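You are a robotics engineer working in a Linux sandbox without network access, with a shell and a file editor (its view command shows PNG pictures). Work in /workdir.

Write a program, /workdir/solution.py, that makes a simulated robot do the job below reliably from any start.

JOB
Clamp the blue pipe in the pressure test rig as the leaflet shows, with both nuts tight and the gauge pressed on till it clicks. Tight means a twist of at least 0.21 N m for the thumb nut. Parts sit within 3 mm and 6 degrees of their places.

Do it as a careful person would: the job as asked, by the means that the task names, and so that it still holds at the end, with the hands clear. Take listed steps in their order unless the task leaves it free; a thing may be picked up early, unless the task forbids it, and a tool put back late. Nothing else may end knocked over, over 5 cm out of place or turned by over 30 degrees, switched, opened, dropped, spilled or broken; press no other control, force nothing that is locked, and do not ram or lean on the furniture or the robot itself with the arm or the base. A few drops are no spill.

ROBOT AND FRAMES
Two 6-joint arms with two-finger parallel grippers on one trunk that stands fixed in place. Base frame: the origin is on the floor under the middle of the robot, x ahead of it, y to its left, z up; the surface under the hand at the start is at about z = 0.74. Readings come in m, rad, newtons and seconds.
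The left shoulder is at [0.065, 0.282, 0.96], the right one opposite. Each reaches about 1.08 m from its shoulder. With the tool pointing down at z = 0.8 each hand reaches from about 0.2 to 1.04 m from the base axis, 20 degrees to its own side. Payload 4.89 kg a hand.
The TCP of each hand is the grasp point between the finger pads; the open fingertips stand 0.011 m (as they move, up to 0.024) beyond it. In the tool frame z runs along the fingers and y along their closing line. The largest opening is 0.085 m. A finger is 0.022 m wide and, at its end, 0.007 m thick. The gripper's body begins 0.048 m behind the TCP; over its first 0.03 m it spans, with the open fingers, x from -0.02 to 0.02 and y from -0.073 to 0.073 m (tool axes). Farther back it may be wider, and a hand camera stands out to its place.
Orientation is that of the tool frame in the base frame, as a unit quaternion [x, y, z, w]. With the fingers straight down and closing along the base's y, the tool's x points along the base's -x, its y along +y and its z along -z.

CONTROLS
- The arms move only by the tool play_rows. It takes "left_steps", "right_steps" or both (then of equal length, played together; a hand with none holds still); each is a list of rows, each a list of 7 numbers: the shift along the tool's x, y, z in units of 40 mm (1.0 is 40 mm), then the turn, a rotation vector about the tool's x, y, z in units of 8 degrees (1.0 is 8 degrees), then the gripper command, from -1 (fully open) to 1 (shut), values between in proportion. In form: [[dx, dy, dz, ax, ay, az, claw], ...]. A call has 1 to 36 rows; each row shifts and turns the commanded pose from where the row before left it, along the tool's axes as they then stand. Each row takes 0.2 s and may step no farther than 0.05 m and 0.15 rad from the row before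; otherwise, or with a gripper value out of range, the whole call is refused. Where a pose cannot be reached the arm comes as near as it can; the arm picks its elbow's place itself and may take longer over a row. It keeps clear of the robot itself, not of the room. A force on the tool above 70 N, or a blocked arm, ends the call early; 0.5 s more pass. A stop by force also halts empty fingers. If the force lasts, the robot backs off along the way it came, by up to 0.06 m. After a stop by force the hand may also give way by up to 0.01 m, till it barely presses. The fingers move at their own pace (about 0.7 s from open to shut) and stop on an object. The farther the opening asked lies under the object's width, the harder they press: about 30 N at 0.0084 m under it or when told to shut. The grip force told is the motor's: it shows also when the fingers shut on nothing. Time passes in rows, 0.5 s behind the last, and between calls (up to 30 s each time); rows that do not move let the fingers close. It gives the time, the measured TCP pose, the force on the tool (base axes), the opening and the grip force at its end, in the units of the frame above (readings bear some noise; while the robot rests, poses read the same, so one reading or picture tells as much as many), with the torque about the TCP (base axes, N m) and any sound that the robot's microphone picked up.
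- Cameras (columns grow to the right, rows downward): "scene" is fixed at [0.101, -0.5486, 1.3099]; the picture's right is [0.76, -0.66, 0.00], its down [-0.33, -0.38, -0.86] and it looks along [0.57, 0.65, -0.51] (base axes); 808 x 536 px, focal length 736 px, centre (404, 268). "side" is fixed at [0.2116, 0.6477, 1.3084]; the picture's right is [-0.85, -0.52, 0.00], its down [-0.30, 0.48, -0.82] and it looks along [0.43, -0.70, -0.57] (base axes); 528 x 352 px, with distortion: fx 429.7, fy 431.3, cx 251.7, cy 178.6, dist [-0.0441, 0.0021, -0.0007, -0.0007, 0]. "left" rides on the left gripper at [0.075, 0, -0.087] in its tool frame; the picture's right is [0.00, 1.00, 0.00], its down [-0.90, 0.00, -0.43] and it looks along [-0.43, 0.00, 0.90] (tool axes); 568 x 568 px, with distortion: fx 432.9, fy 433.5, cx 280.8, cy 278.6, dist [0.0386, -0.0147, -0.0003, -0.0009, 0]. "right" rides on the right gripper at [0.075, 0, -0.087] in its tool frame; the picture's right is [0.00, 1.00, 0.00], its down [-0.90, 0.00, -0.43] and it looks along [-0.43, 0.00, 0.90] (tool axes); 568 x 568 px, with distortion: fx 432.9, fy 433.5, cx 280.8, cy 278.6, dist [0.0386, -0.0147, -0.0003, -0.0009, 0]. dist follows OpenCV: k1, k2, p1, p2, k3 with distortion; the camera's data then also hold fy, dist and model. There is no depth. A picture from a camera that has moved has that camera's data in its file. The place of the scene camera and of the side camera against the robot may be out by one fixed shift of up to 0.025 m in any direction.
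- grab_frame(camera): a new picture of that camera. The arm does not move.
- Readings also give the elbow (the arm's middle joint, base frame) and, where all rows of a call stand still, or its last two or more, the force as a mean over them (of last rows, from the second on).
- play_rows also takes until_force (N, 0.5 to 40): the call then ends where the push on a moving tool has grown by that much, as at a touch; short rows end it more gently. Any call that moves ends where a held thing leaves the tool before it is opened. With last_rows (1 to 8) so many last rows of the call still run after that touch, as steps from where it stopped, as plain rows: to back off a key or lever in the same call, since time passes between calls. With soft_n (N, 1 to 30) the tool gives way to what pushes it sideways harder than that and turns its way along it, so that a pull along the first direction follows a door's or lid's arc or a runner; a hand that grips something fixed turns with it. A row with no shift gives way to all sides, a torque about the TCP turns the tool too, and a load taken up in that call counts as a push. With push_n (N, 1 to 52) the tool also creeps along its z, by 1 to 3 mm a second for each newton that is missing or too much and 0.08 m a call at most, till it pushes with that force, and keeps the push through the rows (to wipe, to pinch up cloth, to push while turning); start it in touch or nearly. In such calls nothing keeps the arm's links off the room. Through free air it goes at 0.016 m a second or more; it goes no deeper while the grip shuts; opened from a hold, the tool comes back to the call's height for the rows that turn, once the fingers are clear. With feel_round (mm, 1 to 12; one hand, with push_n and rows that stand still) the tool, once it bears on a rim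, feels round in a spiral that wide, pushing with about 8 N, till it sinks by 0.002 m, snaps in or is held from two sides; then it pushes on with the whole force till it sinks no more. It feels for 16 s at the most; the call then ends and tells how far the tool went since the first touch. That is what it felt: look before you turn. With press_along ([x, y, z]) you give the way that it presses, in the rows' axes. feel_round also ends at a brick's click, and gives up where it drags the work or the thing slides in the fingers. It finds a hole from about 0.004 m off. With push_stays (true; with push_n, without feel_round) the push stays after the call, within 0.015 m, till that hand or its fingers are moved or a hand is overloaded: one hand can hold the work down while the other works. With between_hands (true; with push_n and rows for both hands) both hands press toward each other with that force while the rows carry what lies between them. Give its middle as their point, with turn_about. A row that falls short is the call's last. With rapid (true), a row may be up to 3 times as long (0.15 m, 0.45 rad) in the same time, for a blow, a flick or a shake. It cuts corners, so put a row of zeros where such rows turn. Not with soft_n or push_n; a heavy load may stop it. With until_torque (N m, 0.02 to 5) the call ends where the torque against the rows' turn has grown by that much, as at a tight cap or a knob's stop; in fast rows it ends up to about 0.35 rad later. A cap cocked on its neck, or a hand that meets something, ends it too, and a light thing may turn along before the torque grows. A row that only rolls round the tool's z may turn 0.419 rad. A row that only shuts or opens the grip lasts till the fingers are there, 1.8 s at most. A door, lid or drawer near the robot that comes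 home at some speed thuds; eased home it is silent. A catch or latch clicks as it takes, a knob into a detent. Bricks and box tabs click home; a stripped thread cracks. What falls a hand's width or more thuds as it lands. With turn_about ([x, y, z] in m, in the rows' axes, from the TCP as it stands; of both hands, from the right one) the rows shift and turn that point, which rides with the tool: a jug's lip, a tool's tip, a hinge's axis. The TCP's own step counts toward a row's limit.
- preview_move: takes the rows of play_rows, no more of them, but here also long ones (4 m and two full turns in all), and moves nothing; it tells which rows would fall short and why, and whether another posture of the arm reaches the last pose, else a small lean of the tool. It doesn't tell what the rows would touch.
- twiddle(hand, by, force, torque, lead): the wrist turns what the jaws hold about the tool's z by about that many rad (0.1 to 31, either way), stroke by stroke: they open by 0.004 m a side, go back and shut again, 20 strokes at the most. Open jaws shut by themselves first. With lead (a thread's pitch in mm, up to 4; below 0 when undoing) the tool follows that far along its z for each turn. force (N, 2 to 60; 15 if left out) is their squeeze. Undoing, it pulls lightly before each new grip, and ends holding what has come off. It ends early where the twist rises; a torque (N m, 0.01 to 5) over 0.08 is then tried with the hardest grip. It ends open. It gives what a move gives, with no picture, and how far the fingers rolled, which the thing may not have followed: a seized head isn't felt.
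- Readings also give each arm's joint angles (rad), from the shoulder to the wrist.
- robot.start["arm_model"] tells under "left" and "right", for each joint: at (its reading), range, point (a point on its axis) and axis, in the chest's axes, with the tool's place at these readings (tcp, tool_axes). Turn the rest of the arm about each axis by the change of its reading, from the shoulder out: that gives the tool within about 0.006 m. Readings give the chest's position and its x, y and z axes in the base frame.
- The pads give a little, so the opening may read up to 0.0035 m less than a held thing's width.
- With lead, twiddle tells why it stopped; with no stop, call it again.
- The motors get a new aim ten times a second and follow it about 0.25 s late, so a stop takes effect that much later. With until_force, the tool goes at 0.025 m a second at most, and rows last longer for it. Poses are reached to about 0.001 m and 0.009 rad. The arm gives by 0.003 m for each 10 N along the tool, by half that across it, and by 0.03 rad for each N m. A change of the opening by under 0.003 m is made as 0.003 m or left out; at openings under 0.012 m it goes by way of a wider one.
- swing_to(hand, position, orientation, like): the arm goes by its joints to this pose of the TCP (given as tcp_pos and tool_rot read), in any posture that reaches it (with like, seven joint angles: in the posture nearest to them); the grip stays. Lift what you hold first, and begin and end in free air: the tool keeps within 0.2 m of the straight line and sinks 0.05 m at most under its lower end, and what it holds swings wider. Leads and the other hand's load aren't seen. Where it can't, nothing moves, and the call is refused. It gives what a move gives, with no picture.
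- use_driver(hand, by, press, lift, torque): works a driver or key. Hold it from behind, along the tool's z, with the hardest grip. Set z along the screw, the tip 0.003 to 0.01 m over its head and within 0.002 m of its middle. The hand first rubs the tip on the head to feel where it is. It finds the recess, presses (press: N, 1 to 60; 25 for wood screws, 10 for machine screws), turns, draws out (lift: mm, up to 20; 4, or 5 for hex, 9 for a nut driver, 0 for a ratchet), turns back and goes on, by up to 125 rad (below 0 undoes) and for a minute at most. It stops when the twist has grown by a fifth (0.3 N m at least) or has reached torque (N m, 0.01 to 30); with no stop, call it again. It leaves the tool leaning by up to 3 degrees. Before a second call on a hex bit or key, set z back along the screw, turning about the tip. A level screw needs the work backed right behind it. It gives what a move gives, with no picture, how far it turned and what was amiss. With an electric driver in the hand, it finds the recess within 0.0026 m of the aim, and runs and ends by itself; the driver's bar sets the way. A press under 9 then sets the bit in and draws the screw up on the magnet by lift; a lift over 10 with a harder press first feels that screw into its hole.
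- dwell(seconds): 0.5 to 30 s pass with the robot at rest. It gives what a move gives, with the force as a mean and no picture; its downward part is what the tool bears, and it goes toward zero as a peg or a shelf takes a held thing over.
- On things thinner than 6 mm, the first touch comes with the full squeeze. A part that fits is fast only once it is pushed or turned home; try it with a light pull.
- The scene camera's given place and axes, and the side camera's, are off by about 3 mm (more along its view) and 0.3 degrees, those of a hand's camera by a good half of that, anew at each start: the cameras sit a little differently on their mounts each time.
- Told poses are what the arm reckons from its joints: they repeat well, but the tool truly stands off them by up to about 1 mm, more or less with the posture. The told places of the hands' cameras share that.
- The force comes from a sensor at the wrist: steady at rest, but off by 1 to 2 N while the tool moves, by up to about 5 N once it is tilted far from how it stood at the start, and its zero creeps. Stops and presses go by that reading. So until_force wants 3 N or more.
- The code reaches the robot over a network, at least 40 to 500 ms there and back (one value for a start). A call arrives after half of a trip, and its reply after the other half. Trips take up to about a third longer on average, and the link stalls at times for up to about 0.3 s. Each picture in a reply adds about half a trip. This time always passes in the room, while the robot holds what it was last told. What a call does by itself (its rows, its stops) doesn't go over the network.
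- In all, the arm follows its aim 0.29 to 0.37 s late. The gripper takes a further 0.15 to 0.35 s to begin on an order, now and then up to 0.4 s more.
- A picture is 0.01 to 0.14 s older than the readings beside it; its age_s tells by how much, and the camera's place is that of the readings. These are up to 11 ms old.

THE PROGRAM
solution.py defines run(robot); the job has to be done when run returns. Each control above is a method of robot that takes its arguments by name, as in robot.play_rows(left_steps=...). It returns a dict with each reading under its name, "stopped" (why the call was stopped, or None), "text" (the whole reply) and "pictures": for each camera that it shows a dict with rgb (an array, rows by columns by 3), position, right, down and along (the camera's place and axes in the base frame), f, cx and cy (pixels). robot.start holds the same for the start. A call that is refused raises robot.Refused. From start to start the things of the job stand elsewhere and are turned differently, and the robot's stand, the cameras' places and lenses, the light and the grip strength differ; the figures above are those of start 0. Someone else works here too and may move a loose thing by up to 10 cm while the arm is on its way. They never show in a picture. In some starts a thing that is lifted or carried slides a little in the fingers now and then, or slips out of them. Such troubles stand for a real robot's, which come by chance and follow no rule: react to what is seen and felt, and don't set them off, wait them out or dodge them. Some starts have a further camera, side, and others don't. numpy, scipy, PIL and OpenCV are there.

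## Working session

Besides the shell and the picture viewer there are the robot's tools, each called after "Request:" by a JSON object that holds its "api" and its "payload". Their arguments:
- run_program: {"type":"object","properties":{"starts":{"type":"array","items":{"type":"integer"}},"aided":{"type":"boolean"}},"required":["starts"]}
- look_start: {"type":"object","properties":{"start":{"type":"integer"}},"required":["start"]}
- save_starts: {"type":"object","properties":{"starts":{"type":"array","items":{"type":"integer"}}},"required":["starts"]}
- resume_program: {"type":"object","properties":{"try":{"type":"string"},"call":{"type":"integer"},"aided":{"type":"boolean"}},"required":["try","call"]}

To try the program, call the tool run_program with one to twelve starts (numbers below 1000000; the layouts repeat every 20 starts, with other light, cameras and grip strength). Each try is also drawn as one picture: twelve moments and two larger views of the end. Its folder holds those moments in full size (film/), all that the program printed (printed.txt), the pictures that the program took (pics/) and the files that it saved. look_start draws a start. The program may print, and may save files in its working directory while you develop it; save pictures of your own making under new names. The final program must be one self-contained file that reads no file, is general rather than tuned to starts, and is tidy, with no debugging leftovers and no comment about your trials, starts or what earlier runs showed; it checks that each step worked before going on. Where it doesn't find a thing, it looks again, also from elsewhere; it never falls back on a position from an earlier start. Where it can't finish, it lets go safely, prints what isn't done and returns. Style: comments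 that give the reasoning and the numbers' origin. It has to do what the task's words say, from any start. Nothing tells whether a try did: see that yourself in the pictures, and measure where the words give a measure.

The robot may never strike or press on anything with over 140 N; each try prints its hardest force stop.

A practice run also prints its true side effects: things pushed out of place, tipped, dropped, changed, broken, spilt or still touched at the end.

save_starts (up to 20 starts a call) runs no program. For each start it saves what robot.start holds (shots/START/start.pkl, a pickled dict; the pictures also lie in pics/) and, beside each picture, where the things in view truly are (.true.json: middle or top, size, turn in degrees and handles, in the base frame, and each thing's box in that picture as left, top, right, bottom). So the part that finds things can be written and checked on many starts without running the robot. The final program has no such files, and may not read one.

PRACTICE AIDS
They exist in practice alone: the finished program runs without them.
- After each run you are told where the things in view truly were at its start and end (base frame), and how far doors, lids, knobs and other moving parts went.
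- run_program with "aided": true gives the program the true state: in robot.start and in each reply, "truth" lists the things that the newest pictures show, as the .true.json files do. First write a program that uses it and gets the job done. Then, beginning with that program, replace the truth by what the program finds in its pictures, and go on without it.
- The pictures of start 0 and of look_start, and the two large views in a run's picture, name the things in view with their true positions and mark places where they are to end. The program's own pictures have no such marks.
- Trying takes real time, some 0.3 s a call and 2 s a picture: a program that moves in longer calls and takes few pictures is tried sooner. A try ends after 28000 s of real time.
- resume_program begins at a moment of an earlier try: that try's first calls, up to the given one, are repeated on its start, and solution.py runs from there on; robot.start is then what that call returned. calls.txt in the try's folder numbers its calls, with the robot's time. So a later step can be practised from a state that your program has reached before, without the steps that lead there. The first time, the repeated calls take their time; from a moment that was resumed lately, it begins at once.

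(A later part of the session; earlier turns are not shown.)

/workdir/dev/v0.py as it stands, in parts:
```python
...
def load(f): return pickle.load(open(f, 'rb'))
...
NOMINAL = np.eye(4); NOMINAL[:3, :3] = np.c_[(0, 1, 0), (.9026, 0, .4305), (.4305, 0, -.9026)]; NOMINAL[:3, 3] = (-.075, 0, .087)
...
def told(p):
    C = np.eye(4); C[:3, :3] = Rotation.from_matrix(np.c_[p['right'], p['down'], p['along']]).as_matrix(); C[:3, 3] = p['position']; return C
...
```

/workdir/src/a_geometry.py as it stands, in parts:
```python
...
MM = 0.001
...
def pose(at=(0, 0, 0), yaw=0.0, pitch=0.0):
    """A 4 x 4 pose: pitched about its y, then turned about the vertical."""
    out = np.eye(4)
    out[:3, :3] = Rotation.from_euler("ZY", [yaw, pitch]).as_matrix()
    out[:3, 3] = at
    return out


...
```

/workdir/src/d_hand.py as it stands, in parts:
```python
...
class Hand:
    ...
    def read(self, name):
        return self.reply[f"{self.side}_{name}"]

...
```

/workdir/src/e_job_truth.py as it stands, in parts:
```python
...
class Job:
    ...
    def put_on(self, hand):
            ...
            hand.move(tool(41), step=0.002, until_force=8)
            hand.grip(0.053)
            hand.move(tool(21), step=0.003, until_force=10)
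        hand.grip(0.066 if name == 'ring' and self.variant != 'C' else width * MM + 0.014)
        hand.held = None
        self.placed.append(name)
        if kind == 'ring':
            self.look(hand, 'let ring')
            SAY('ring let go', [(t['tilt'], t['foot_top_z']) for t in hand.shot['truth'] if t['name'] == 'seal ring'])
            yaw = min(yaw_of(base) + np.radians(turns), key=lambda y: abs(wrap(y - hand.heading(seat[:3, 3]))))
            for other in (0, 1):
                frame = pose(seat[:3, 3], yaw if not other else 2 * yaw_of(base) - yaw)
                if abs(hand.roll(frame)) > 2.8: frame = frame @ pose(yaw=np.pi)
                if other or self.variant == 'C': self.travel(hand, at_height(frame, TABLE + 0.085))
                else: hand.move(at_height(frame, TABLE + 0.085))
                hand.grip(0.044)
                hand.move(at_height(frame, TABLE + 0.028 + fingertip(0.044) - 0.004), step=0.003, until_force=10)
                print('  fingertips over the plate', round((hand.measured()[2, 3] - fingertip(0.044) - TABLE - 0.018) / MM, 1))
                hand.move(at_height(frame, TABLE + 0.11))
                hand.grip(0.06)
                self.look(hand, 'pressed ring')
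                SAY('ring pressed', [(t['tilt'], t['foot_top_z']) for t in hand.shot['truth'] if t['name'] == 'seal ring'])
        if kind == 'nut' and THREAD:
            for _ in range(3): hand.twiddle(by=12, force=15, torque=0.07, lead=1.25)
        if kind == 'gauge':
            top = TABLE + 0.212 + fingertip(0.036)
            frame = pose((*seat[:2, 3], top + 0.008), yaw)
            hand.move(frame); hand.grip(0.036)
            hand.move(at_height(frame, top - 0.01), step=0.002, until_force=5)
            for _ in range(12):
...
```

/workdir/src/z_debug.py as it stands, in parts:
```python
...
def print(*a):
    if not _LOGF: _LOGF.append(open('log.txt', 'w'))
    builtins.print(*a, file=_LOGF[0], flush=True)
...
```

View /workdir/start0/pics/000_scene.png

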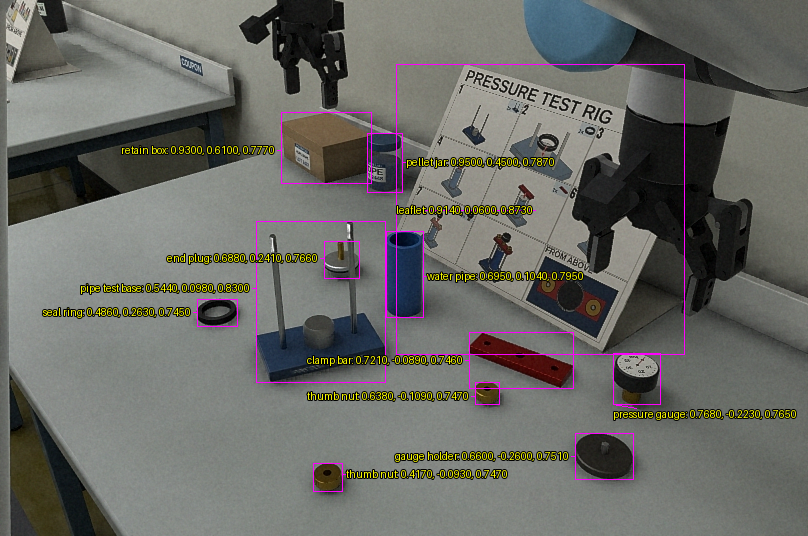

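```bash
cd /workdir; for r in 008 009 010 011; do echo == $r; ls runs/${r}_start4 | head -20 | tr '\n' ' '; echo; tail -n 22 runs/${r}_start4/printed.txt | cut -c1-260; done; cat dev/e9.py | head -60
```

```text
== 008
bar_down.pkl bar_down.png bar_near.pkl bar_near.png calls.txt film film.png pics pipe_done.pkl pipe_done.png pipe_held.pkl pipe_held.png pipe_near.pkl pipe_near.png plug_done.pkl plug_done.png plug_near.pkl plug_near.png printed.txt ring_rel.pkl 
mv [0.4266 0.2354 0.9891] err [-0.4  0.4 -0.9] [-0.3 -0.1 -0.2] F [0.7, 0.1, -0.9] T [0.02, 0.11, 0.0] w 0.0296 0.2 t 54.3
mv [0.427  0.2364 0.7919] err [ 0.   1.4 -1.6] [ 0.2 -0.1 -0.2] F [0.1, 0.4, -0.2] T [-0.07, -0.02, 0.01] w 0.0333 0.3 t 56.3
grip 0 [0.4274 0.2361 0.7933] err [ 0.4  1.1 -0.2] [-0.1 -0.2 -0.2] F [-0.4, -0.2, -0.1] T [0.04, -0.05, 0.01] w 0.0 20.9 t 58.2
mv [0.4265 0.2361 0.999 ] err [-0.5  1.1 -1. ] [-0.1 -0.2 -0.2] F [0.0, 0.8, -0.4] T [-0.12, 0.01, -0.03] w 0.0 21.2 t 60.3
mv [0.6298 0.0231 0.9999] err [-1.2  0.1 -0.1] [ 0.1 -0.  -0.3] F [-0.2, 0.4, 0.2] T [-0.07, -0.02, 0.0] w 0.0 20.9 t 62.8
mv [0.6302 0.0239 0.9394] err [-0.8  0.9 -0.6] [ 0.   0.  -0.3] F [-0.1, 0.1, 0.9] T [-0.01, -0.03, 0.01] w 0.0 20.4 t 64.3
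mv [0.6302 0.0234 0.9096] err [-0.8  0.4 -0.4] [ 0.   0.  -0.3] F [0.2, 0.3, 0.5] T [-0.04, 0.02, 0.01] w 0.0 21.3 t 68.0
   truth  end plug [0.447, 0.289, 0.759] 49.0 129 [0.713, 0.806] [0.054, 0.054, 0.052]
grip 0.03 [0.6302 0.0234 0.9097] err [-0.8  0.4 -0.3] [ 0.   0.  -0.3] F [0.0, 0.4, 0.3] T [-0.05, 0.0, 0.0] w 0.0301 0.1 t 70.4
mv [0.6297 0.0235 0.9894] err [-1.3  0.5 -0.6] [-0.  -0.1 -0.3] F [0.2, 0.6, 0.0] T [-0.07, 0.02, -0.01] w 0.0301 0.0 t 71.8
   truth  end plug [0.447, 0.289, 0.759] 49.0 129 [0.713, 0.806] [0.054, 0.054, 0.052]
mv [0.4997 0.5003 1.0801] err [-0.3  0.3  0.1] [-0.1 -0.2 -0.1] F [0.2, -0.4, -0.2] T [0.08, 0.02, -0.02] w 0.0301 0.1 t 76.5
grip 0.056 [ 0.5    -0.4995  1.0804] err [0.  0.5 0.4] [0. 0. 0.] F [-0.1, -1.1, -0.6] T [0.16, -0.01, -0.01] w 0.056 0.1 t 78.4
mv [ 0.5199 -0.3209  0.9901] err [-0.1  0.1  0.1] [-0.   0.3  0. ] F [0.6, -1.2, -0.1] T [0.17, 0.08, -0.01] w 0.0563 0.1 t 80.8
mv [ 0.5194 -0.3205  0.7663] err [-0.6  0.5  0.3] [-0.1  0.4 -0.1] F [0.5, -0.3, 0.1] T [0.05, 0.07, 0.0] w 0.056 0.0 t 82.9
grip 0 [ 0.5193 -0.3205  0.766 ] err [-0.7  0.5  0. ] [-0.2  0.2 -0.1] F [-0.1, -0.7, 1.9] T [0.11, 0.16, 0.03] w 0.036 25.3 t 85.3
mv [ 0.5195 -0.3204  0.9901] err [-0.5  0.6  0.1] [-0.1  0.1 -0.1] F [0.3, -0.8, -1.8] T [0.13, 0.05, -0.01] w 0.036 26.3 t 87.3
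mv [0.6307 0.0234 0.9902] err [-0.3  0.4  0.2] [-0.2  0.3  0.1] F [-1.1, -0.7, -2.7] T [0.11, -0.17, 0.0] w 0.036 25.7 t 90.2
mv [0.6309 0.0236 0.9507] err [-0.1  0.6  0.7] [-0.2  0.1  0.1] F [0.6, -0.4, -1.5] T [0.05, 0.07, 0.01] w 0.036 26.1 t 91.5
   truth  clamp bar [0.631, 0.023, 0.931] 103.0 0 [0.925, 0.937] [0.128, 0.036, 0.012]
mv [0.6309 0.0237 0.9096] err [-0.1  0.7 -0.4] [-0.2  0.1  0.1] F [0.5, -0.3, -1.5] T [0.06, 0.08, 0.0] w 0.036 26.2 t 96.5
   truth  clamp bar [0.631, 0.023, 0.89] 103.0 0 [0.884, 0.896] [0.128, 0.036, 0.012]
== 009
bar_done.pkl bar_done.png bar_down.pkl bar_down.png bar_near.pkl bar_near.png calls.txt film film.png nut_down.pkl nut_down.png nut_near.pkl nut_near.png pics plug_done.pkl plug_done.png plug_near.pkl plug_near.png printed.txt solution.py 
mv [ 0.5197 -0.321   0.7655] err [-0.3  0.  -0.5] [-0.  -0.1  0.1] F [0.5, -1.7, -0.3] T [0.25, 0.08, 0.0] w 0.056 0.1 t 88.6
grip 0 [ 0.5197 -0.321   0.7655] err [-0.3  0.  -0.5] [-0.  -0.1  0.1] F [0.1, -1.5, 1.3] T [0.25, 0.25, 0.03] w 0.036 26.1 t 90.4
mv [ 0.5193 -0.321   0.9893] err [-0.7  0.  -0.7] [-0.  -0.1  0.1] F [0.0, -0.4, -2.7] T [0.08, 0.01, -0.02] w 0.036 25.6 t 92.5
mv [0.6303 0.0235 0.9893] err [-0.7  0.5 -0.7] [0.1 0.1 0.2] F [-0.1, -0.9, -2.3] T [0.14, -0.02, 0.0] w 0.036 26.0 t 95.4
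mv [0.6307 0.0236 0.9497] err [-0.3  0.6 -0.3] [0.1 0.1 0.2] F [0.7, -1.2, -1.4] T [0.16, 0.11, 0.0] w 0.036 25.9 t 97.0
   truth  clamp bar [0.631, 0.023, 0.93] 104.0 0 [0.924, 0.937] [0.128, 0.036, 0.012]
mv [0.6306 0.0231 0.9094] err [-0.4  0.1 -0.6] [0.1 0.1 0.2] F [0.0, -0.9, -1.2] T [0.15, 0.0, 0.0] w 0.036 25.3 t 102.1
   truth  clamp bar [0.631, 0.023, 0.89] 104.0 0 [0.883, 0.896] [0.128, 0.036, 0.012]
grip 0.05 [0.6306 0.0231 0.9095] err [-0.4  0.1 -0.5] [0.1 0.1 0.2] F [0.2, -0.9, 0.1] T [0.14, 0.01, 0.01] w 0.0496 0.0 t 104.9
mv [0.6306 0.0231 0.9895] err [-0.4  0.1 -0.5] [0.1 0.1 0.2] F [0.0, -0.5, -0.3] T [0.08, 0.01, -0.01] w 0.0496 0.0 t 106.4
mv [ 0.5449 -0.097   0.9892] err [-0.1  0.  -0.8] [ 0.1 -0.1  0.1] F [0.4, -0.6, -0.6] T [0.1, 0.07, 0.0] w 0.0496 0.0 t 110.0
mv [ 0.5446 -0.0968  0.7992] err [-0.4  0.2 -0.8] [0.  0.  0.1] F [0.1, -0.7, 0.1] T [0.1, 0.01, 0.01] w 0.0496 0.0 t 112.1
mv [ 0.5446 -0.0969  0.7677] err [-0.4  0.1 -0.8] [0.  0.  0.1] F [0.4, -0.2, -0.2] T [0.04, 0.06, 0.0] w 0.0496 0.1 t 114.0
grip 0 [ 0.5445 -0.097   0.7678] err [-0.5  0.  -0.7] [0.  0.  0.1] F [0.5, -0.5, 0.0] T [0.06, 0.08, 0.0] w 0.0275 25.8 t 115.9
mv [ 0.5446 -0.0973  0.989 ] err [-0.4 -0.3 -1. ] [ 0.  -0.1  0.1] F [0.8, -0.7, -1.4] T [0.1, 0.11, 0.0] w 0.0275 26.0 t 117.9
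mv [0.62   0.0686 0.9889] err [-0.4 -0.2 -1.1] [-0.1  0.1  0.3] F [0.4, -1.2, -0.9] T [0.19, 0.04, 0.0] w 0.0275 25.3 t 121.0
mv [0.62   0.0685 0.9575] err [-0.4 -0.3 -0.5] [0.  0.  0.3] F [0.3, -0.8, -0.4] T [0.12, 0.05, 0.01] w 0.0275 25.5 t 122.9
   truth  thumb nut [0.62, 0.068, 0.937] -11.0 1 [0.93, 0.945] [0.028, 0.028, 0.015]
   truth  thumb nut [0.764, -0.408, 0.747] -67.0 0 [0.74, 0.755] [0.028, 0.028, 0.015]
mv [0.62   0.0696 0.9351] err [-0.4  0.8  5.1] [0.1 0.1 0.3] F [1.5, 3.0, 0.2] T [0.12, 0.08, 0.01] w 0.0275 25.8 t 127.6 stopped in row 13 (right hand): the force on the tool changed by as much as was asked; the commanded pose now lies on the row's line, as f
   truth  thumb nut [0.62, 0.069, 0.915] -10.0 0 [0.907, 0.922] [0.028, 0.028, 0.015]
   truth  thumb nut [0.764, -0.408, 0.747] -67.0 0 [0.74, 0.755] [0.028, 0.028, 0.015]
== 010
bar_done.pkl bar_done.png bar_down.pkl bar_down.png bar_near.pkl bar_near.png calls.txt film film.png nut_down.pkl nut_down.png nut_near.pkl nut_near.png pics plug_done.pkl plug_done.png plug_near.pkl plug_near.png printed.txt solution.py 
   truth  thumb nut [0.764, -0.408, 0.747] -67.0 0 [0.74, 0.755] [0.028, 0.028, 0.015]
mv [0.62   0.0691 0.9359] err [-0.4  0.3  5.9] [0.2 0.  0.1] F [1.1, -0.7, 0.0] T [0.14, 0.17, 0.01] w 0.0275 25.6 t 129.9 stopped in row 14 (right hand): the force on the tool changed by as much as was asked; the commanded pose now lies on the row's line, as 
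   truth  thumb nut [0.62, 0.069, 0.915] -10.0 0 [0.907, 0.922] [0.028, 0.028, 0.015]
   truth  thumb nut [0.764, -0.408, 0.747] -67.0 0 [0.74, 0.755] [0.028, 0.028, 0.015]
twiddle [0.6203 0.0692 0.9343] err [ 0.3  0.1 -1.6] [ -0.8   1.  -39.3] F [-0.2, -0.2, -0.5] T [0.03, -0.03, 0.0] w 0.0419 0.0 t 196.5 fingers rolled: 16.406 strokes: 6
{'stopped': None, 't': 196.5, 'fingers rolled': 16.406, 'strokes': 6, 'pictures': {}}
   truth  thumb nut [0.62, 0.069, 0.912] 131.0 0 [0.904, 0.919] [0.028, 0.028, 0.015]
   truth  thumb nut [0.764, -0.408, 0.747] -67.0 0 [0.74, 0.755] [0.028, 0.028, 0.015]
   truth  clamp bar [0.631, 0.023, 0.894] 103.0 0 [0.888, 0.9] [0.128, 0.036, 0.012]
   truth  pipe test base [0.631, 0.023, 0.83] 103.0 0 [0.74, 0.92] [0.15, 0.084, 0.18]
twiddle [0.6203 0.0695 0.9313] err [ 0.3  0.4 -4.6] [ -1.    0.7 -38.9] F [0.3, -0.3, 0.3] T [0.05, 0.04, 0.0] w 0.0424 0.0 t 262.8 fingers rolled: 15.708 strokes: 6
{'stopped': None, 't': 262.8, 'fingers rolled': 15.708, 'strokes': 6, 'pictures': {}}
   truth  thumb nut [0.62, 0.069, 0.908] -41.0 0 [0.901, 0.916] [0.028, 0.028, 0.015]
   truth  thumb nut [0.764, -0.408, 0.747] -67.0 0 [0.74, 0.755] [0.028, 0.028, 0.015]
   truth  clamp bar [0.631, 0.023, 0.894] 103.0 0 [0.888, 0.9] [0.128, 0.036, 0.012]
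   truth  pipe test base [0.631, 0.023, 0.83] 103.0 0 [0.74, 0.92] [0.15, 0.084, 0.18]
twiddle [0.6203 0.0696 0.9297] err [ 0.3  0.5 -6.2] [-0.2  1.6 53.9] F [-0.3, -0.1, 0.2] T [0.02, -0.05, 0.0] w 0.0416 0.2 t 329.7 fingers rolled: 11.484 strokes: 6 stopped: the twist at the wrist rose to the torque asked for
{'stopped': 'the twist at the wrist rose to the torque asked for', 't': 329.7, 'fingers rolled': 11.484, 'strokes': 6, 'pictures': {}}
   truth  thumb nut [0.62, 0.069, 0.906] -8.0 0 [0.899, 0.914] [0.028, 0.028, 0.015]
   truth  thumb nut [0.764, -0.408, 0.747] -67.0 0 [0.74, 0.755] [0.028, 0.028, 0.015]
   truth  clamp bar [0.63, 0.024, 0.897] 104.0 6 [0.884, 0.91] [0.128, 0.036, 0.012]
   truth  pipe test base [0.631, 0.024, 0.83] 103.0 0 [0.74, 0.92] [0.15, 0.084, 0.18]
== 011
calls.txt film film.png g_down.pkl g_down.png g_near.pkl g_near.png pics printed.txt solution.py tight.pkl tight.png 
mv [0.6311 0.0234 0.9618] err [ 0.1 -0.2  1.2] [ 0.2 -0.1 -0. ] F [0.8, 3.2, 0.4] T [0.21, -0.03, 0.01] w 0.0496 25.3 t 572.3
mv [0.6311 0.0231 0.9614] err [ 0.1 -0.5  1.8] [ 0.2 -0.1 -0. ] F [0.9, 3.0, -0.1] T [0.15, -0.01, 0.0] w 0.0496 25.6 t 574.0
mv [0.6313 0.0233 0.9607] err [ 0.3 -0.3  2.1] [0.2 0.  0. ] F [0.6, 3.1, 0.2] T [0.18, -0.01, 0.02] w 0.0496 25.9 t 575.7
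mv [0.6314 0.0232 0.9586] err [ 0.4 -0.4  1. ] [0.2 0.  0. ] F [0.0, 2.5, -0.6] T [0.25, -0.13, 0.0] w 0.0496 25.8 t 577.4
mv [0.6311 0.0232 0.9573] err [ 0.1 -0.4  0.7] [ 0.1 -0.2 -0. ] F [1.3, 2.5, -1.4] T [0.19, -0.07, 0.0] w 0.0496 25.5 t 579.0
mv [0.6307 0.0231 0.9565] err [-0.3 -0.5  0.9] [ 0.2 -0.1 -0. ] F [1.1, 2.9, -0.8] T [0.17, -0.08, 0.0] w 0.0496 25.5 t 580.7
mv [0.6308 0.0234 0.9553] err [-0.2 -0.2  0.7] [0. 0. 0.] F [0.5, -0.1, -1.1] T [0.2, 0.01, 0.01] w 0.0496 25.3 t 582.4
mv [0.6308 0.0233 0.9553] err [-0.2 -0.3  1.7] [0.2 0.  0. ] F [1.1, 2.0, -1.3] T [0.24, 0.0, 0.01] w 0.0496 26.1 t 584.0
mv [0.6308 0.0231 0.9546] err [-0.2 -0.5  2. ] [ 0.2 -0.1 -0. ] F [1.1, 2.5, -0.2] T [0.29, -0.01, 0.01] w 0.0496 26.0 t 585.7
mv [0.6313 0.0233 0.952 ] err [ 0.3 -0.3  0.4] [0. 0. 0.] F [-0.1, 0.3, -1.0] T [0.13, -0.1, 0.01] w 0.0496 25.8 t 587.4
mv [0.6312 0.0232 0.952 ] err [ 0.2 -0.4  1.4] [ 0.3 -0.1  0. ] F [0.2, 2.1, -0.6] T [0.22, -0.11, 0.01] w 0.0496 25.4 t 589.0
mv [0.6312 0.0231 0.9511] err [ 0.2 -0.5  1.5] [ 0.2 -0.1 -0. ] F [0.3, 2.6, 0.0] T [0.23, -0.11, 0.01] w 0.0496 25.3 t 590.7
mv [0.6309 0.0232 0.9509] err [-0.1 -0.4  2.3] [ 0.1 -0.2 -0. ] F [1.6, 2.5, 1.2] T [0.13, -0.18, 0.02] w 0.0496 25.8 t 592.4
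mv [0.6311 0.0232 0.9507] err [ 0.1 -0.4  3.1] [ 0.1 -0.2 -0. ] F [0.1, 2.5, 3.3] T [0.12, -0.08, 0.02] w 0.0496 25.8 t 594.1
mv [0.6312 0.0232 0.9506] err [ 0.2 -0.4  4. ] [-0.1 -0.1 -0. ] F [-0.6, 2.6, 6.0] T [0.08, -0.08, 0.02] w 0.0496 25.9 t 595.7
   truth pipe test base [0.631, 0.023, 0.83] 103.0 0 [0.74, 0.92]
   truth water pipe [0.632, 0.023, 0.823] 40.0 0 [0.768, 0.878]
   truth end plug [0.632, 0.023, 0.89] -122.0 0 [0.864, 0.917]
   truth clamp bar [0.631, 0.022, 0.894] 103.0 0 [0.888, 0.9]
   truth thumb nut [0.621, 0.069, 0.908] 60.0 0 [0.9, 0.915]
   truth thumb nut [0.641, -0.023, 0.907] 84.0 0 [0.9, 0.915]
   truth pressure gauge [0.632, 0.023, 0.926] -95.0 1 [0.901, 0.952]

def run(robot):
    L = H(robot, 'left'); R = H(robot, 'right')
    base = [0.631, 0.023]; yaw = 103
    def tw(**kw):
        R.last = robot.twiddle(hand='right', **kw); R.report('twiddle ' + str(kw)); R.p, R.R = R.pose(); R.g = 1 - 2 * R.last['right_grip_width'] / 0.085
    def tr():
        for t in robot.grab_frame(camera='scene')['truth']:
            if t['centre'][2] > 0.8 and t['name'] != 'leaflet': print('   truth', t['name'], t['centre'], t['yaw'], t['tilt'], t['foot_top_z'])
    R.mv(R.p + [0, 0, 0.05])
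    nut = [0.764, -0.408]
    u = np.array([np.cos(np.radians(yaw)), np.sin(np.radians(yaw))])
    rodA = list(base + 0.047 * u); rodB = list(base - 0.047 * u)
    R.mv(nut + [0.99], DOWN); R.mv(nut + [0.80]); R.mv(nut + [0.7685], step=0.01); R.grip(0)
    R.mv(nut + [0.99]); R.mv(rodB + [0.99], DOWN); R.mv(rodB + [0.958], step=0.01)
    R.mv(rodB + [0.93], step=0.002, until_force=5)
    tot = 0
    for i in range(4):
        tw(by=20, force=15, torque=0.07, lead=1.25); tr()
        if R.last['stopped']: break
    R.grip(0)
    for i in range(14):
        R.mv(R.p, R.R @ rz(0.08), extra=3)
        if abs(R.last['right_wrist_torque'][2]) > 0.3: break
    tr()
    R.grip(0.045); R.mv(rodB + [0.99], DOWN); R.mv(rodA + [0.99]); R.mv(rodA + [0.929], step=0.01)
    tw(by=6, force=15, torque=0.3, lead=1.25); tr(); R.snap('tight')
    R.grip(0)
    for i in range(6):
        R.mv(R.p, R.R @ rz(0.01), extra=3)
        if abs(R.last['right_wrist_torque'][2]) > 0.33: break
    tr()
    R.grip(0.07); R.mv(rodA + [0.99], DOWN)
    g = [0.668, -0.179]
    R.mv(g + [0.99]); R.mv(g + [0.84]); R.mv(g + [0.789], step=0.01); R.grip(0)
    R.mv(g + [1.0]); R.mv(base + [1.0], down(yaw - 180)); R.mv(base + [0.975], step=0.01); R.snap('g_near')
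    R.mv(base + [0.94], step=0.002, until_force=4); tr()
    for i in range(16):
        R.mv(R.p - [0, 0, 0.001], extra=2)
        if R.last['right_force'][2] > 35: break
    tr(); R.snap('g_down')
```

```bash
cd /workdir; grep -v "truth" runs/011_start4/printed.txt | head -48 | cut -c1-220; grep -n "truth" runs/011_start4/printed.txt | grep -E "nut|bar" | head -24 | cut -c1-120; tail -n 12 runs/011_start4/calls.txt | cut -c1-150
```

```text
mv [0.6203 0.0688 0.9813] err [ 0.  -0.6 -0. ] [ 0.1  0.1 -0. ] F [-0.5, 0.0, -0.3] T [0.0, -0.07, -0.02] w 0.0424 0.1 t 264.2
mv [ 0.7642 -0.4089  0.9896] err [ 0.2 -0.9 -0.4] [0.1 0.1 0.1] F [0.6, 0.4, -0.1] T [-0.06, 0.09, 0.01] w 0.0424 0.0 t 268.3
mv [ 0.7645 -0.409   0.7998] err [ 0.5 -1.  -0.2] [0.  0.2 0.1] F [0.4, 0.3, 0.4] T [-0.04, 0.04, 0.01] w 0.0424 0.0 t 270.4
mv [ 0.7639 -0.4091  0.7687] err [-0.1 -1.1  0.2] [0.  0.1 0.1] F [-0.1, -0.7, -0.4] T [0.11, -0.02, 0.01] w 0.0424 0.1 t 272.3
grip 0 [ 0.7637 -0.4091  0.7687] err [-0.3 -1.1  0.2] [0.  0.1 0.1] F [-0.1, -0.8, -0.4] T [0.11, 0.02, 0.0] w 0.0275 26.0 t 274.6
mv [ 0.7639 -0.409   0.9896] err [-0.1 -1.  -0.4] [0.  0.1 0.1] F [-0.2, -0.6, -0.7] T [0.09, -0.03, -0.01] w 0.0275 26.1 t 276.7
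mv [ 0.6419 -0.0237  0.9892] err [ 0.3 -0.9 -0.8] [0.  0.1 0.1] F [0.1, -0.2, -0.4] T [0.04, 0.0, 0.01] w 0.0275 26.4 t 279.6
mv [ 0.642  -0.0237  0.958 ] err [ 0.4 -0.9  0. ] [0.  0.1 0.1] F [0.6, -0.7, 0.2] T [0.13, 0.08, 0.01] w 0.0275 26.0 t 281.4
mv [ 0.6416 -0.0225  0.9362] err [0.  0.3 6.2] [0.1 0.  0.1] F [1.3, 2.0, -2.3] T [0.07, -0.03, 0.01] w 0.0275 26.3 t 284.8 stopped in row 13 (right hand): the force on the tool changed by as much as was asked; the comma
twiddle {'by': 20, 'force': 15, 'torque': 0.07, 'lead': 1.25} [ 0.6413 -0.0225  0.9349] err [-0.3  0.  -1.3] [  -0.5   -0.6 -129.5] F [0.3, -0.8, -0.1] T [0.12, 0.03, -0.01] w 0.0419 0.1 t 351.3 fingers rolled: 17.977 st
twiddle {'by': 20, 'force': 15, 'torque': 0.07, 'lead': 1.25} [ 0.6411 -0.0226  0.9317] err [-0.2 -0.1 -3.2] [ 0.3 -0.3  0.9] F [-0.3, -1.2, 0.4] T [0.17, -0.04, 0.0] w 0.0416 0.1 t 417.4 fingers rolled: 15.708 strokes: 
twiddle {'by': 20, 'force': 15, 'torque': 0.07, 'lead': 1.25} [ 0.6412 -0.0226  0.9304] err [ 0.1  0.  -1.3] [  -0.    -1.7 -169.4] F [-0.2, -0.8, -0.9] T [0.11, -0.03, 0.0] w 0.0416 0.0 t 466.1 fingers rolled: 7.069 str
grip 0 [ 0.6412 -0.0226  0.9304] err [0. 0. 0.] [0. 0. 0.] F [0.1, -0.9, -0.6] T [0.13, 0.01, 0.0] w 0.0272 26.1 t 468.3
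mv [ 0.6412 -0.0226  0.9304] err [0. 0. 0.] [0.  0.  0.1] F [0.0, -0.3, 0.0] T [0.13, 0.05, 0.13] w 0.0272 25.7 t 470.1
mv [ 0.6412 -0.0226  0.9304] err [0. 0. 0.] [0.  0.1 0.3] F [0.5, -0.6, -0.4] T [0.21, 0.12, 0.16] w 0.0272 26.1 t 472.0
mv [ 0.6411 -0.0226  0.9304] err [-0.1  0.   0. ] [ 0.  -0.2  0.4] F [-0.1, -1.1, -0.3] T [0.21, 0.0, 0.2] w 0.0272 25.7 t 473.9
mv [ 0.6412 -0.0225  0.9304] err [0.  0.1 0. ] [ 0.  -0.1  0.6] F [-0.5, 0.0, -0.5] T [0.03, -0.08, 0.28] w 0.0272 25.4 t 475.7
mv [ 0.6412 -0.0225  0.9304] err [0.  0.1 0. ] [0.1 0.  0.5] F [-0.8, 0.3, -0.2] T [-0.03, -0.18, 0.3] w 0.0275 26.1 t 477.6
mv [ 0.6413 -0.0225  0.9304] err [0.1 0.1 0. ] [0.1 0.1 0.7] F [0.6, 0.1, -0.2] T [-0.15, -0.03, 0.18] w 0.0275 25.9 t 479.5
mv [ 0.6413 -0.0224  0.9303] err [ 0.1  0.2 -0.1] [-0.2  0.3  0.3] F [0.5, -0.2, -0.4] T [0.1, 0.06, 0.21] w 0.028 25.9 t 481.4
mv [ 0.6412 -0.0224  0.9303] err [ 0.   0.2 -0.1] [-0.3 -0.1  0.4] F [0.4, 0.1, -0.4] T [0.08, 0.02, 0.18] w 0.028 26.0 t 483.2
mv [ 0.6413 -0.0224  0.9303] err [ 0.1  0.2 -0.1] [-0.2 -0.   0.5] F [-0.6, -1.0, 0.3] T [0.12, -0.09, 0.11] w 0.028 25.7 t 485.1
mv [ 0.6413 -0.0224  0.9303] err [ 0.1  0.2 -0.1] [-0.2  0.   0. ] F [0.0, -1.2, -0.5] T [0.11, -0.04, 0.03] w 0.0275 25.6 t 487.0
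mv [ 0.6413 -0.0224  0.9303] err [ 0.1  0.2 -0.1] [-0.1  0.2  0.4] F [0.2, -0.2, 0.3] T [0.12, 0.0, 0.14] w 0.0272 25.6 t 488.8
mv [ 0.6412 -0.0224  0.9303] err [ 0.   0.2 -0.1] [-0.  -0.2  0.3] F [0.1, -1.0, 1.4] T [0.13, 0.06, 0.21] w 0.0272 25.5 t 490.7
mv [ 0.6412 -0.0224  0.9303] err [ 0.   0.2 -0.1] [ 0.1 -0.1  0.6] F [0.2, -1.1, 0.4] T [0.12, 0.0, 0.23] w 0.0275 25.8 t 492.6
mv [ 0.6412 -0.0224  0.9303] err [ 0.   0.2 -0.1] [ 0.1 -0.1  0.4] F [-0.6, -0.6, -0.6] T [0.14, -0.11, 0.25] w 0.028 25.5 t 494.4
grip 0.045 [ 0.6412 -0.0225  0.9302] err [ 0.   0.1 -0.2] [ 0.1 -0.1 -0.1] F [-0.6, -0.4, -0.6] T [0.05, -0.08, 0.0] w 0.0451 0.1 t 496.6
mv [ 0.6414 -0.0225  0.9903] err [-0.2  0.3  0.3] [-0.1  0.  -0.1] F [0.0, -0.3, -0.8] T [0.05, -0.01, -0.01] w 0.0451 0.0 t 498.1
mv [0.6198 0.0689 0.9903] err [-0.6  0.1  0.3] [-0.3  0.  -0.1] F [0.1, -0.8, -0.2] T [0.13, 0.0, 0.01] w 0.0451 0.0 t 499.8
mv [0.6203 0.069  0.9292] err [-0.1  0.2  0.2] [-0.2  0.  -0.1] F [0.1, -0.2, -0.2] T [0.04, 0.01, 0.0] w 0.0448 0.1 t 502.3
twiddle {'by': 6, 'force': 15, 'torque': 0.3, 'lead': 1.25} [0.6206 0.0692 0.9284] err [ 0.2  0.4 -0.6] [ -0.1  -0.1 -12.5] F [0.5, -0.8, 0.0] T [0.11, 0.05, 0.01] w 0.0416 0.1 t 530.5 fingers rolled: 3.77 strokes: 4 sto
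grip 0 [0.6206 0.0692 0.9285] err [0.  0.  0.1] [0. 0. 0.] F [0.6, -1.6, 0.7] T [0.07, 0.06, -0.01] w 0.0272 25.9 t 534.1
mv [0.6206 0.0692 0.9285] err [0.  0.  0.1] [-0.   0.   0.2] F [0.3, -0.5, -0.1] T [0.1, 0.04, 0.15] w 0.0272 25.6 t 536.0
mv [0.6206 0.0692 0.9285] err [0.  0.  0.1] [-0.  0. -0.] F [0.1, -0.4, 0.0] T [0.06, 0.03, 0.18] w 0.0272 25.8 t 537.9
mv [0.6206 0.0692 0.9285] err [0.  0.  0.1] [0.  0.1 0.1] F [0.6, -1.4, -0.1] T [0.14, 0.05, 0.14] w 0.0272 26.1 t 539.7
mv [0.6206 0.0692 0.9284] err [0. 0. 0.] [ 0.   0.1 -0.1] F [1.3, -0.2, -0.1] T [-0.01, 0.04, 0.16] w 0.0269 25.6 t 541.6
mv [0.6206 0.0692 0.9284] err [0. 0. 0.] [0.  0.1 0.2] F [0.9, -1.0, 0.0] T [0.03, 0.1, 0.18] w 0.0269 26.1 t 543.5
mv [0.6205 0.0692 0.9284] err [-0.1  0.   0. ] [0.  0.1 0.1] F [0.8, -1.0, -0.3] T [0.06, 0.11, 0.17] w 0.0272 25.6 t 545.4
grip 0.07 [0.6205 0.0693 0.9284] err [-0.1  0.1  0. ] [ 0.   0.1 -0. ] F [0.3, -0.7, -0.5] T [0.09, 0.05, 0.0] w 0.0707 0.1 t 547.8
mv [0.6201 0.0691 0.9893] err [-0.3  0.3 -0.7] [ 0.  -0.1 -0.2] F [-0.4, -1.1, -0.4] T [0.15, -0.06, -0.01] w 0.0707 0.1 t 549.3
mv [ 0.6669 -0.179   0.9901] err [-1.1  0.   0.1] [ 0.1 -0.1 -0.2] F [0.1, -0.8, -0.5] T [0.09, 0.01, -0.01] w 0.0707 0.0 t 551.5
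mv [ 0.6672 -0.1792  0.8397] err [-0.8 -0.2 -0.3] [ 0.   0.  -0.2] F [0.2, -0.3, -0.1] T [0.05, 0.01, 0.01] w 0.0707 0.0 t 553.4
mv [ 0.6667 -0.1793  0.7891] err [-1.3 -0.3  0.1] [ 0.   0.  -0.2] F [-0.1, -0.7, -0.6] T [0.1, -0.03, 0.0] w 0.0707 0.1 t 555.6
grip 0 [ 0.6667 -0.1793  0.7892] err [-1.3 -0.3  0.2] [ 0.  -0.1 -0.2] F [0.3, -0.3, -0.5] T [0.05, 0.01, 0.01] w 0.0496 26.5 t 558.2
mv [ 0.6666 -0.1793  0.9999] err [-1.4 -0.3 -0.1] [ 0.   0.  -0.2] F [0.3, -1.1, -1.7] T [0.15, 0.04, -0.01] w 0.0496 25.9 t 560.3
mv [0.6304 0.0229 1.    ] err [-0.6 -0.1  0. ] [-0.1  0.1  0.1] F [0.2, -1.1, -0.9] T [0.15, 0.02, 0.01] w 0.0496 25.6 t 563.5
mv [0.6306 0.023  0.9756] err [-0.4  0.   0.6] [-0.1  0.1  0.1] F [-0.4, -0.6, -1.8] T [0.07, -0.06, 0.01] w 0.0496 25.4 t 565.2
14:   truth clamp bar [0.631, 0.023, 0.894] 103.0 0 [0.888, 0.9]
15:   truth thumb nut [0.621, 0.069, 0.908] -42.0 0 [0.901, 0.916]
16:   truth thumb nut [0.641, -0.022, 0.912] -18.0 0 [0.904, 0.919]
21:   truth clamp bar [0.631, 0.023, 0.894] 103.0 0 [0.888, 0.9]
22:   truth thumb nut [0.621, 0.069, 0.908] -42.0 0 [0.901, 0.916]
23:   truth thumb nut [0.641, -0.023, 0.909] 162.0 0 [0.901, 0.916]
28:   truth clamp bar [0.631, 0.022, 0.894] 103.0 1 [0.887, 0.901]
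29:   truth thumb nut [0.621, 0.069, 0.908] -42.0 0 [0.901, 0.916]
30:   truth thumb nut [0.641, -0.023, 0.907] 108.0 0 [0.9, 0.915]
49:   truth clamp bar [0.631, 0.023, 0.894] 104.0 1 [0.887, 0.901]
50:   truth thumb nut [0.621, 0.069, 0.908] -41.0 0 [0.901, 0.916]
51:   truth thumb nut [0.641, -0.023, 0.907] 83.0 0 [0.899, 0.915]
60:   truth clamp bar [0.631, 0.023, 0.894] 103.0 0 [0.888, 0.9]
61:   truth thumb nut [0.621, 0.069, 0.908] 61.0 0 [0.9, 0.915]
62:   truth thumb nut [0.641, -0.023, 0.907] 84.0 0 [0.9, 0.915]
73:   truth clamp bar [0.631, 0.023, 0.894] 103.0 0 [0.888, 0.9]
74:   truth thumb nut [0.621, 0.069, 0.908] 60.0 0 [0.9, 0.915]
75:   truth thumb nut [0.641, -0.023, 0.907] 84.0 0 [0.9, 0.915]
89:   truth clamp bar [0.631, 0.023, 0.894] 103.0 0 [0.888, 0.9]
90:   truth thumb nut [0.621, 0.069, 0.908] 60.0 0 [0.9, 0.915]
91:   truth thumb nut [0.641, -0.023, 0.907] 84.0 0 [0.9, 0.915]
112:   truth clamp bar [0.631, 0.022, 0.894] 103.0 0 [0.888, 0.9]
113:   truth thumb nut [0.621, 0.069, 0.908] 60.0 0 [0.9, 0.915]
114:   truth thumb nut [0.641, -0.023, 0.907] 84.0 0 [0.9, 0.915]
148 580.7 s play_rows
149 582.4 s play_rows
150 584.0 s play_rows
151 585.7 s play_rows
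152 587.4 s play_rows
153 589.0 s play_rows
154 590.7 s play_rows
155 592.4 s play_rows
156 594.1 s play_rows
157 595.7 s play_rows
158 596.1 s grab_frame
159 596.7 s grab_frame
```

```bash
cd /workdir; grep -n -B2 -A12 -i "feel\|FELT" runs/015_start*/log.txt | cut -c1-250 | head -70; python3 - <<'E'
import pickle
d=pickle.load(open('shots/0/start.pkl','rb'))
print(d.keys()); print(d['arm_model']['left'])
E
```

```text
runs/015_start6/log.txt-261-       308.9 r force<lower<put_on [ 0.4914 -0.3581  0.9134] yaw -77 tilt 0.2 F [0.4, -0.3, -0.3] Tz 0.0 w 0.036 41.2
runs/015_start6/log.txt-262-       310.6 r move<lower<put_on [ 0.4915 -0.3581  0.9134] yaw -77 tilt 0.2 F [0.3, -0.2, 0.2] Tz 0.01 w 0.036 40.6 stopped in row 3 (right hand): the force on the tool changed by as much as was asked; the commanded pose n
runs/015_start6/log.txt:263:  FELT left over the seat bar -0.6
runs/015_start6/log.txt-264-       312.2 r grip<put_on<run [ 0.4915 -0.3581  0.9134] yaw -77 tilt 0.2 F [0.5, -0.4, -0.6] Tz 0.01 w 0.0508 0.2
runs/015_start6/log.txt-265-       313.7 r move<put_on<run [ 0.4914 -0.3581  0.9698] yaw -77 tilt 0.1 F [0.5, -0.1, -1.2] Tz -0.01 w 0.0508 0.1
runs/015_start6/log.txt-266-   picture 51 done bar
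runs/015_start6/log.txt-267-   MOVED bar [ 0.493 -0.361  0.9  ] -> [0.492, -0.359, 0.894] 0 [0.888, 0.9]
runs/015_start6/log.txt-268-  DONE bar [0.    0.001 0.   ] 0
runs/015_start6/log.txt-269-STEP nut 1 right
runs/015_start6/log.txt-270-  grasp nut 1 right 0.02
runs/015_start6/log.txt-271-       317.9 r move<travel<pick [ 0.7411 -0.0934  0.98  ] yaw 16 tilt 0.3 F [0.3, -0.7, -0.6] Tz 0.0 w 0.0508 0.1
runs/015_start6/log.txt-272-       319.6 r grip<pick<run [ 0.7409 -0.0934  0.9796] yaw 16 tilt 0.2 F [0.7, -0.6, -0.3] Tz -0.01 w 0.0556 0.0
runs/015_start6/log.txt-273-   picture 52 high nut 1
runs/015_start6/log.txt-274-       322.3 r move<pick<run [ 0.7412 -0.0927  0.8039] yaw 16 tilt 0.2 F [0.4, -0.6, 0.0] Tz 0.0 w 0.0556 0.1
runs/015_start6/log.txt-275-   picture 53 low nut 1
--
runs/015_start9/log.txt-261-       242.0 l force<lower<put_on [ 0.4594 -0.1371  0.9139] yaw -55 tilt 0.3 F [0.5, -0.3, -0.1] Tz 0.0 w 0.036 27.9
runs/015_start9/log.txt-262-       243.4 l move<lower<put_on [ 0.4594 -0.1371  0.9139] yaw -55 tilt 0.3 F [0.5, -0.3, 0.6] Tz 0.0 w 0.036 27.6 stopped in row 3 (left hand): the force on the tool changed by as much as was asked; the commanded pose now
runs/015_start9/log.txt:263:  FELT left over the seat bar -0.1
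runs/015_start9/log.txt-264-       244.8 l grip<put_on<run [ 0.4594 -0.1371  0.9139] yaw -55 tilt 0.3 F [0.8, -0.6, -0.2] Tz 0.0 w 0.0496 0.0
runs/015_start9/log.txt-265-       246.2 l move<put_on<run [ 0.4592 -0.1372  0.9697] yaw -55 tilt 0.3 F [0.6, -0.6, -0.7] Tz 0.0 w 0.0496 0.0
runs/015_start9/log.txt-266-   picture 51 done bar
runs/015_start9/log.txt-267-  DONE bar [-0.001  0.     0.   ] 0
runs/015_start9/log.txt-268-STEP nut 1 right
runs/015_start9/log.txt-269-       250.7 l move<travel<park [0.4497 0.5196 1.0816] yaw -0 tilt 0.1 F [1.2, -0.2, -0.8] Tz -0.01 w 0.0496 0.0
runs/015_start9/log.txt-270-       253.9 r move<travel<study_rig [ 0.4601 -0.138   0.9991] yaw -90 tilt 0.2 F [-0.1, 0.1, 0.5] Tz -0.02 w 0.0852 0.1
runs/015_start9/log.txt-271-   picture 52 rig
runs/015_start9/log.txt-272-       257.8 r move<travel<study_rig [ 0.4606 -0.1383  0.9698] yaw 20 tilt 0.1 F [-0.4, -0.2, 0.3] Tz -0.02 w 0.0852 0.2
runs/015_start9/log.txt-273-   picture 53 rig
runs/015_start9/log.txt-274-       261.7 r move<travel<study_rig [ 0.4603 -0.1383  0.9985] yaw 128 tilt 0.3 F [-0.2, 0.5, -0.1] Tz -0.02 w 0.0852 0.2
runs/015_start9/log.txt-275-   picture 54 rig
dict_keys(['stopped', 'text', 't', 'left_tcp_pos', 'left_tool_rot', 'left_force', 'left_wrist_torque', 'left_grip_width', 'left_finger_force', 'left_joint angles', 'left_elbow', 'right_tcp_pos', 'right_tool_rot', 'right_force', 'right_wrist_torque', 'right_grip_width', 'right_finger_force', 'right_joint angles', 'right_elbow', 'chest position', 'chest axes', 'pictures', 'arm_model'])
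{'at': [-0.03648, 0.37751, 0.0, 1.47585, 1.85354, 1.57045, -0.03648], 'range': [[-2.96706, 2.96706], [-1.65806, 1.95477], [0.0, 0.0], [0.03491, 2.86234], [-1.15192, 4.76475], [-2.96706, 2.96706], [-3.05433, 3.05433]], 'point': [[0.06, 0.42, 0.0], [0.065, 0.2821, 0.0], [0.065, 0.2821, 0.0], [0.2168, 0.4187, 0.3951], [0.593, 0.4325, 0.2858], [0.5977, 0.3055, 0.2858], [0.6976, 0.3092, 0.1858]], 'axis': [[0.0, 0.0, -1.0], [-0.0365, 0.9993, 0.0], [0.0, 0.0, 0.0], [-0.0365, 0.9993, 0.0], [0.0365, -0.9993, 0.0], [0.9993, 0.0365, 0.0003], [-0.0003, 0.0003, 1.0]], 'slides': [False, False, False, False, False, False, False], 'tcp': [0.6977, 0.3091, 0.0438], 'tool_axes': [[-1.0, 0.0, -0.0003], [0.0, 1.0, -0.0003], [0.0003, -0.0003, -1.0]]}
```

```bash
cd /workdir; for f in runs/01[56]_start*/log.txt; do if grep -q "variant C" $f; then echo $f $(grep -E "ring let go|ring pressed|fingertips over|merit|left over the seat ring" $f | sed 's/ring let go/L/; s/ring pressed/P/; s/fingertips over the plate/tip/; s/left over the seat ring/left/' | tr -d '\n' | tr -s ' ' | cut -c1-260); fi; done; grep -h "MOVED" runs/01[356]_start*/log.txt | awk '{print $2}' | sort | uniq -c; grep -h "MOVED base\|MOVED holder\|MOVED leaf" runs/01[356]_start*/log.txt | head; cat > tmp/m.py <<'E'
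exec(open('/workdir/dev/v0.py').read())
U=np.diag([-1.,1,-1])
for s in range(0,20,3):
    d=load(f'/workdir/shots/{s}/start.pkl')
    for side in ('left','right'):
        F=pose(d[side+'_tcp_pos']); F[:3,:3]=Rotation.from_quat(d[side+'_tool_rot']).as_matrix()@U
        M=np.linalg.inv(F)@told(d['pictures'][side]); D=M@np.linalg.inv(NOMINAL)
        print(s,side,(M[:3,3]-NOMINAL[:3,3])/MM, Rotation.from_matrix(D[:3,:3]).as_rotvec(degrees=True), d['pictures'][side]['f'], d[side+'_tcp_pos'])
E
python3 tmp/m.py
```

```text
runs/015_start11/log.txt merit 0.0029430162008093 -175.0 left -0.3L [(0, [0.758, 0.768])] tip 9.6P [(0, [0.758, 0.768])] tip 9.5P [(0, [0.758, 0.768])]
runs/015_start2/log.txt merit 0.0008467783846233283 11.000000000000028 left 0.0L [(0, [0.758, 0.768])] tip 9.9P [(0, [0.758, 0.768])] tip 9.8P [(0, [0.758, 0.768])]
runs/015_start5/log.txt merit 0.005017445582354661 6.000000000000034 left 0.0L [(10, [0.767, 0.789])] tip 9.5P [(0, [0.758, 0.768])] tip 9.5P [(0, [0.758, 0.768])]
runs/015_start8/log.txt merit 0.0018107831215681703 9.000000000000052
      8 bar
     11 gauge
     23 nut
      6 pipe
     11 plug
     13 ring
0 left [ 0.3 -0.5 -0.2] [-0.11 -0.06 -0.05] 432.9 [0.6977, 0.3089, 1.0039]
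0 right [0.8  0.88 0.1 ] [-0.1  -0.06 -0.04] 432.9 [0.6284, -0.2853, 0.9907]
3 left [-0.47  0.6   0.25] [ 0.01 -0.02  0.15] 432.9 [0.5322, 0.1758, 1.0778]
3 right [-0.7 -0.3  0.1] [0.01 0.05 0.12] 432.9 [0.5396, -0.3619, 1.0619]
6 left [-0.6  0.3 -0.1] [-0.08  0.08 -0.05] 432.9 [0.56, -0.006, 1.06]
6 right [ 0.  -0.7  0.1] [-0.04  0.01 -0.01] 432.9 [0.5849, -0.5335, 0.9955]
9 left [ 0.6  0.1 -0. ] [-0.04  0.02  0.05] 432.9 [0.5544, 0.0821, 1.0126]
9 right [-0.8   0.68  0.  ] [-0.01  0.01 -0.01] 432.9 [0.5557, -0.3685, 1.0723]
12 left [ 0.53  0.17 -0.25] [-0.19  0.02  0.  ] 432.9 [0.5873, 0.2197, 1.0924]
12 right [-0.37  0.9  -0.15] [-0.17  0.01  0.03] 432.9 [0.6352, -0.4417, 1.0485]
15 left [ 0.9  0.1 -0.1] [-0.08  0.04  0.01] 432.9 [0.5426, 0.1404, 1.0708]
15 right [-0.17  0.7  -0.05] [-0.07  0.08 -0.01] 432.9 [0.5217, -0.3491, 1.0285]
18 left [ 0.2 -0.1  0.2] [-0.08  0.01  0.07] 432.9 [0.5585, 0.4032, 1.0654]
18 right [0.5 0.6 0.4] [-0.08  0.    0.1 ] 432.9 [0.5569, -0.061, 1.091]
```

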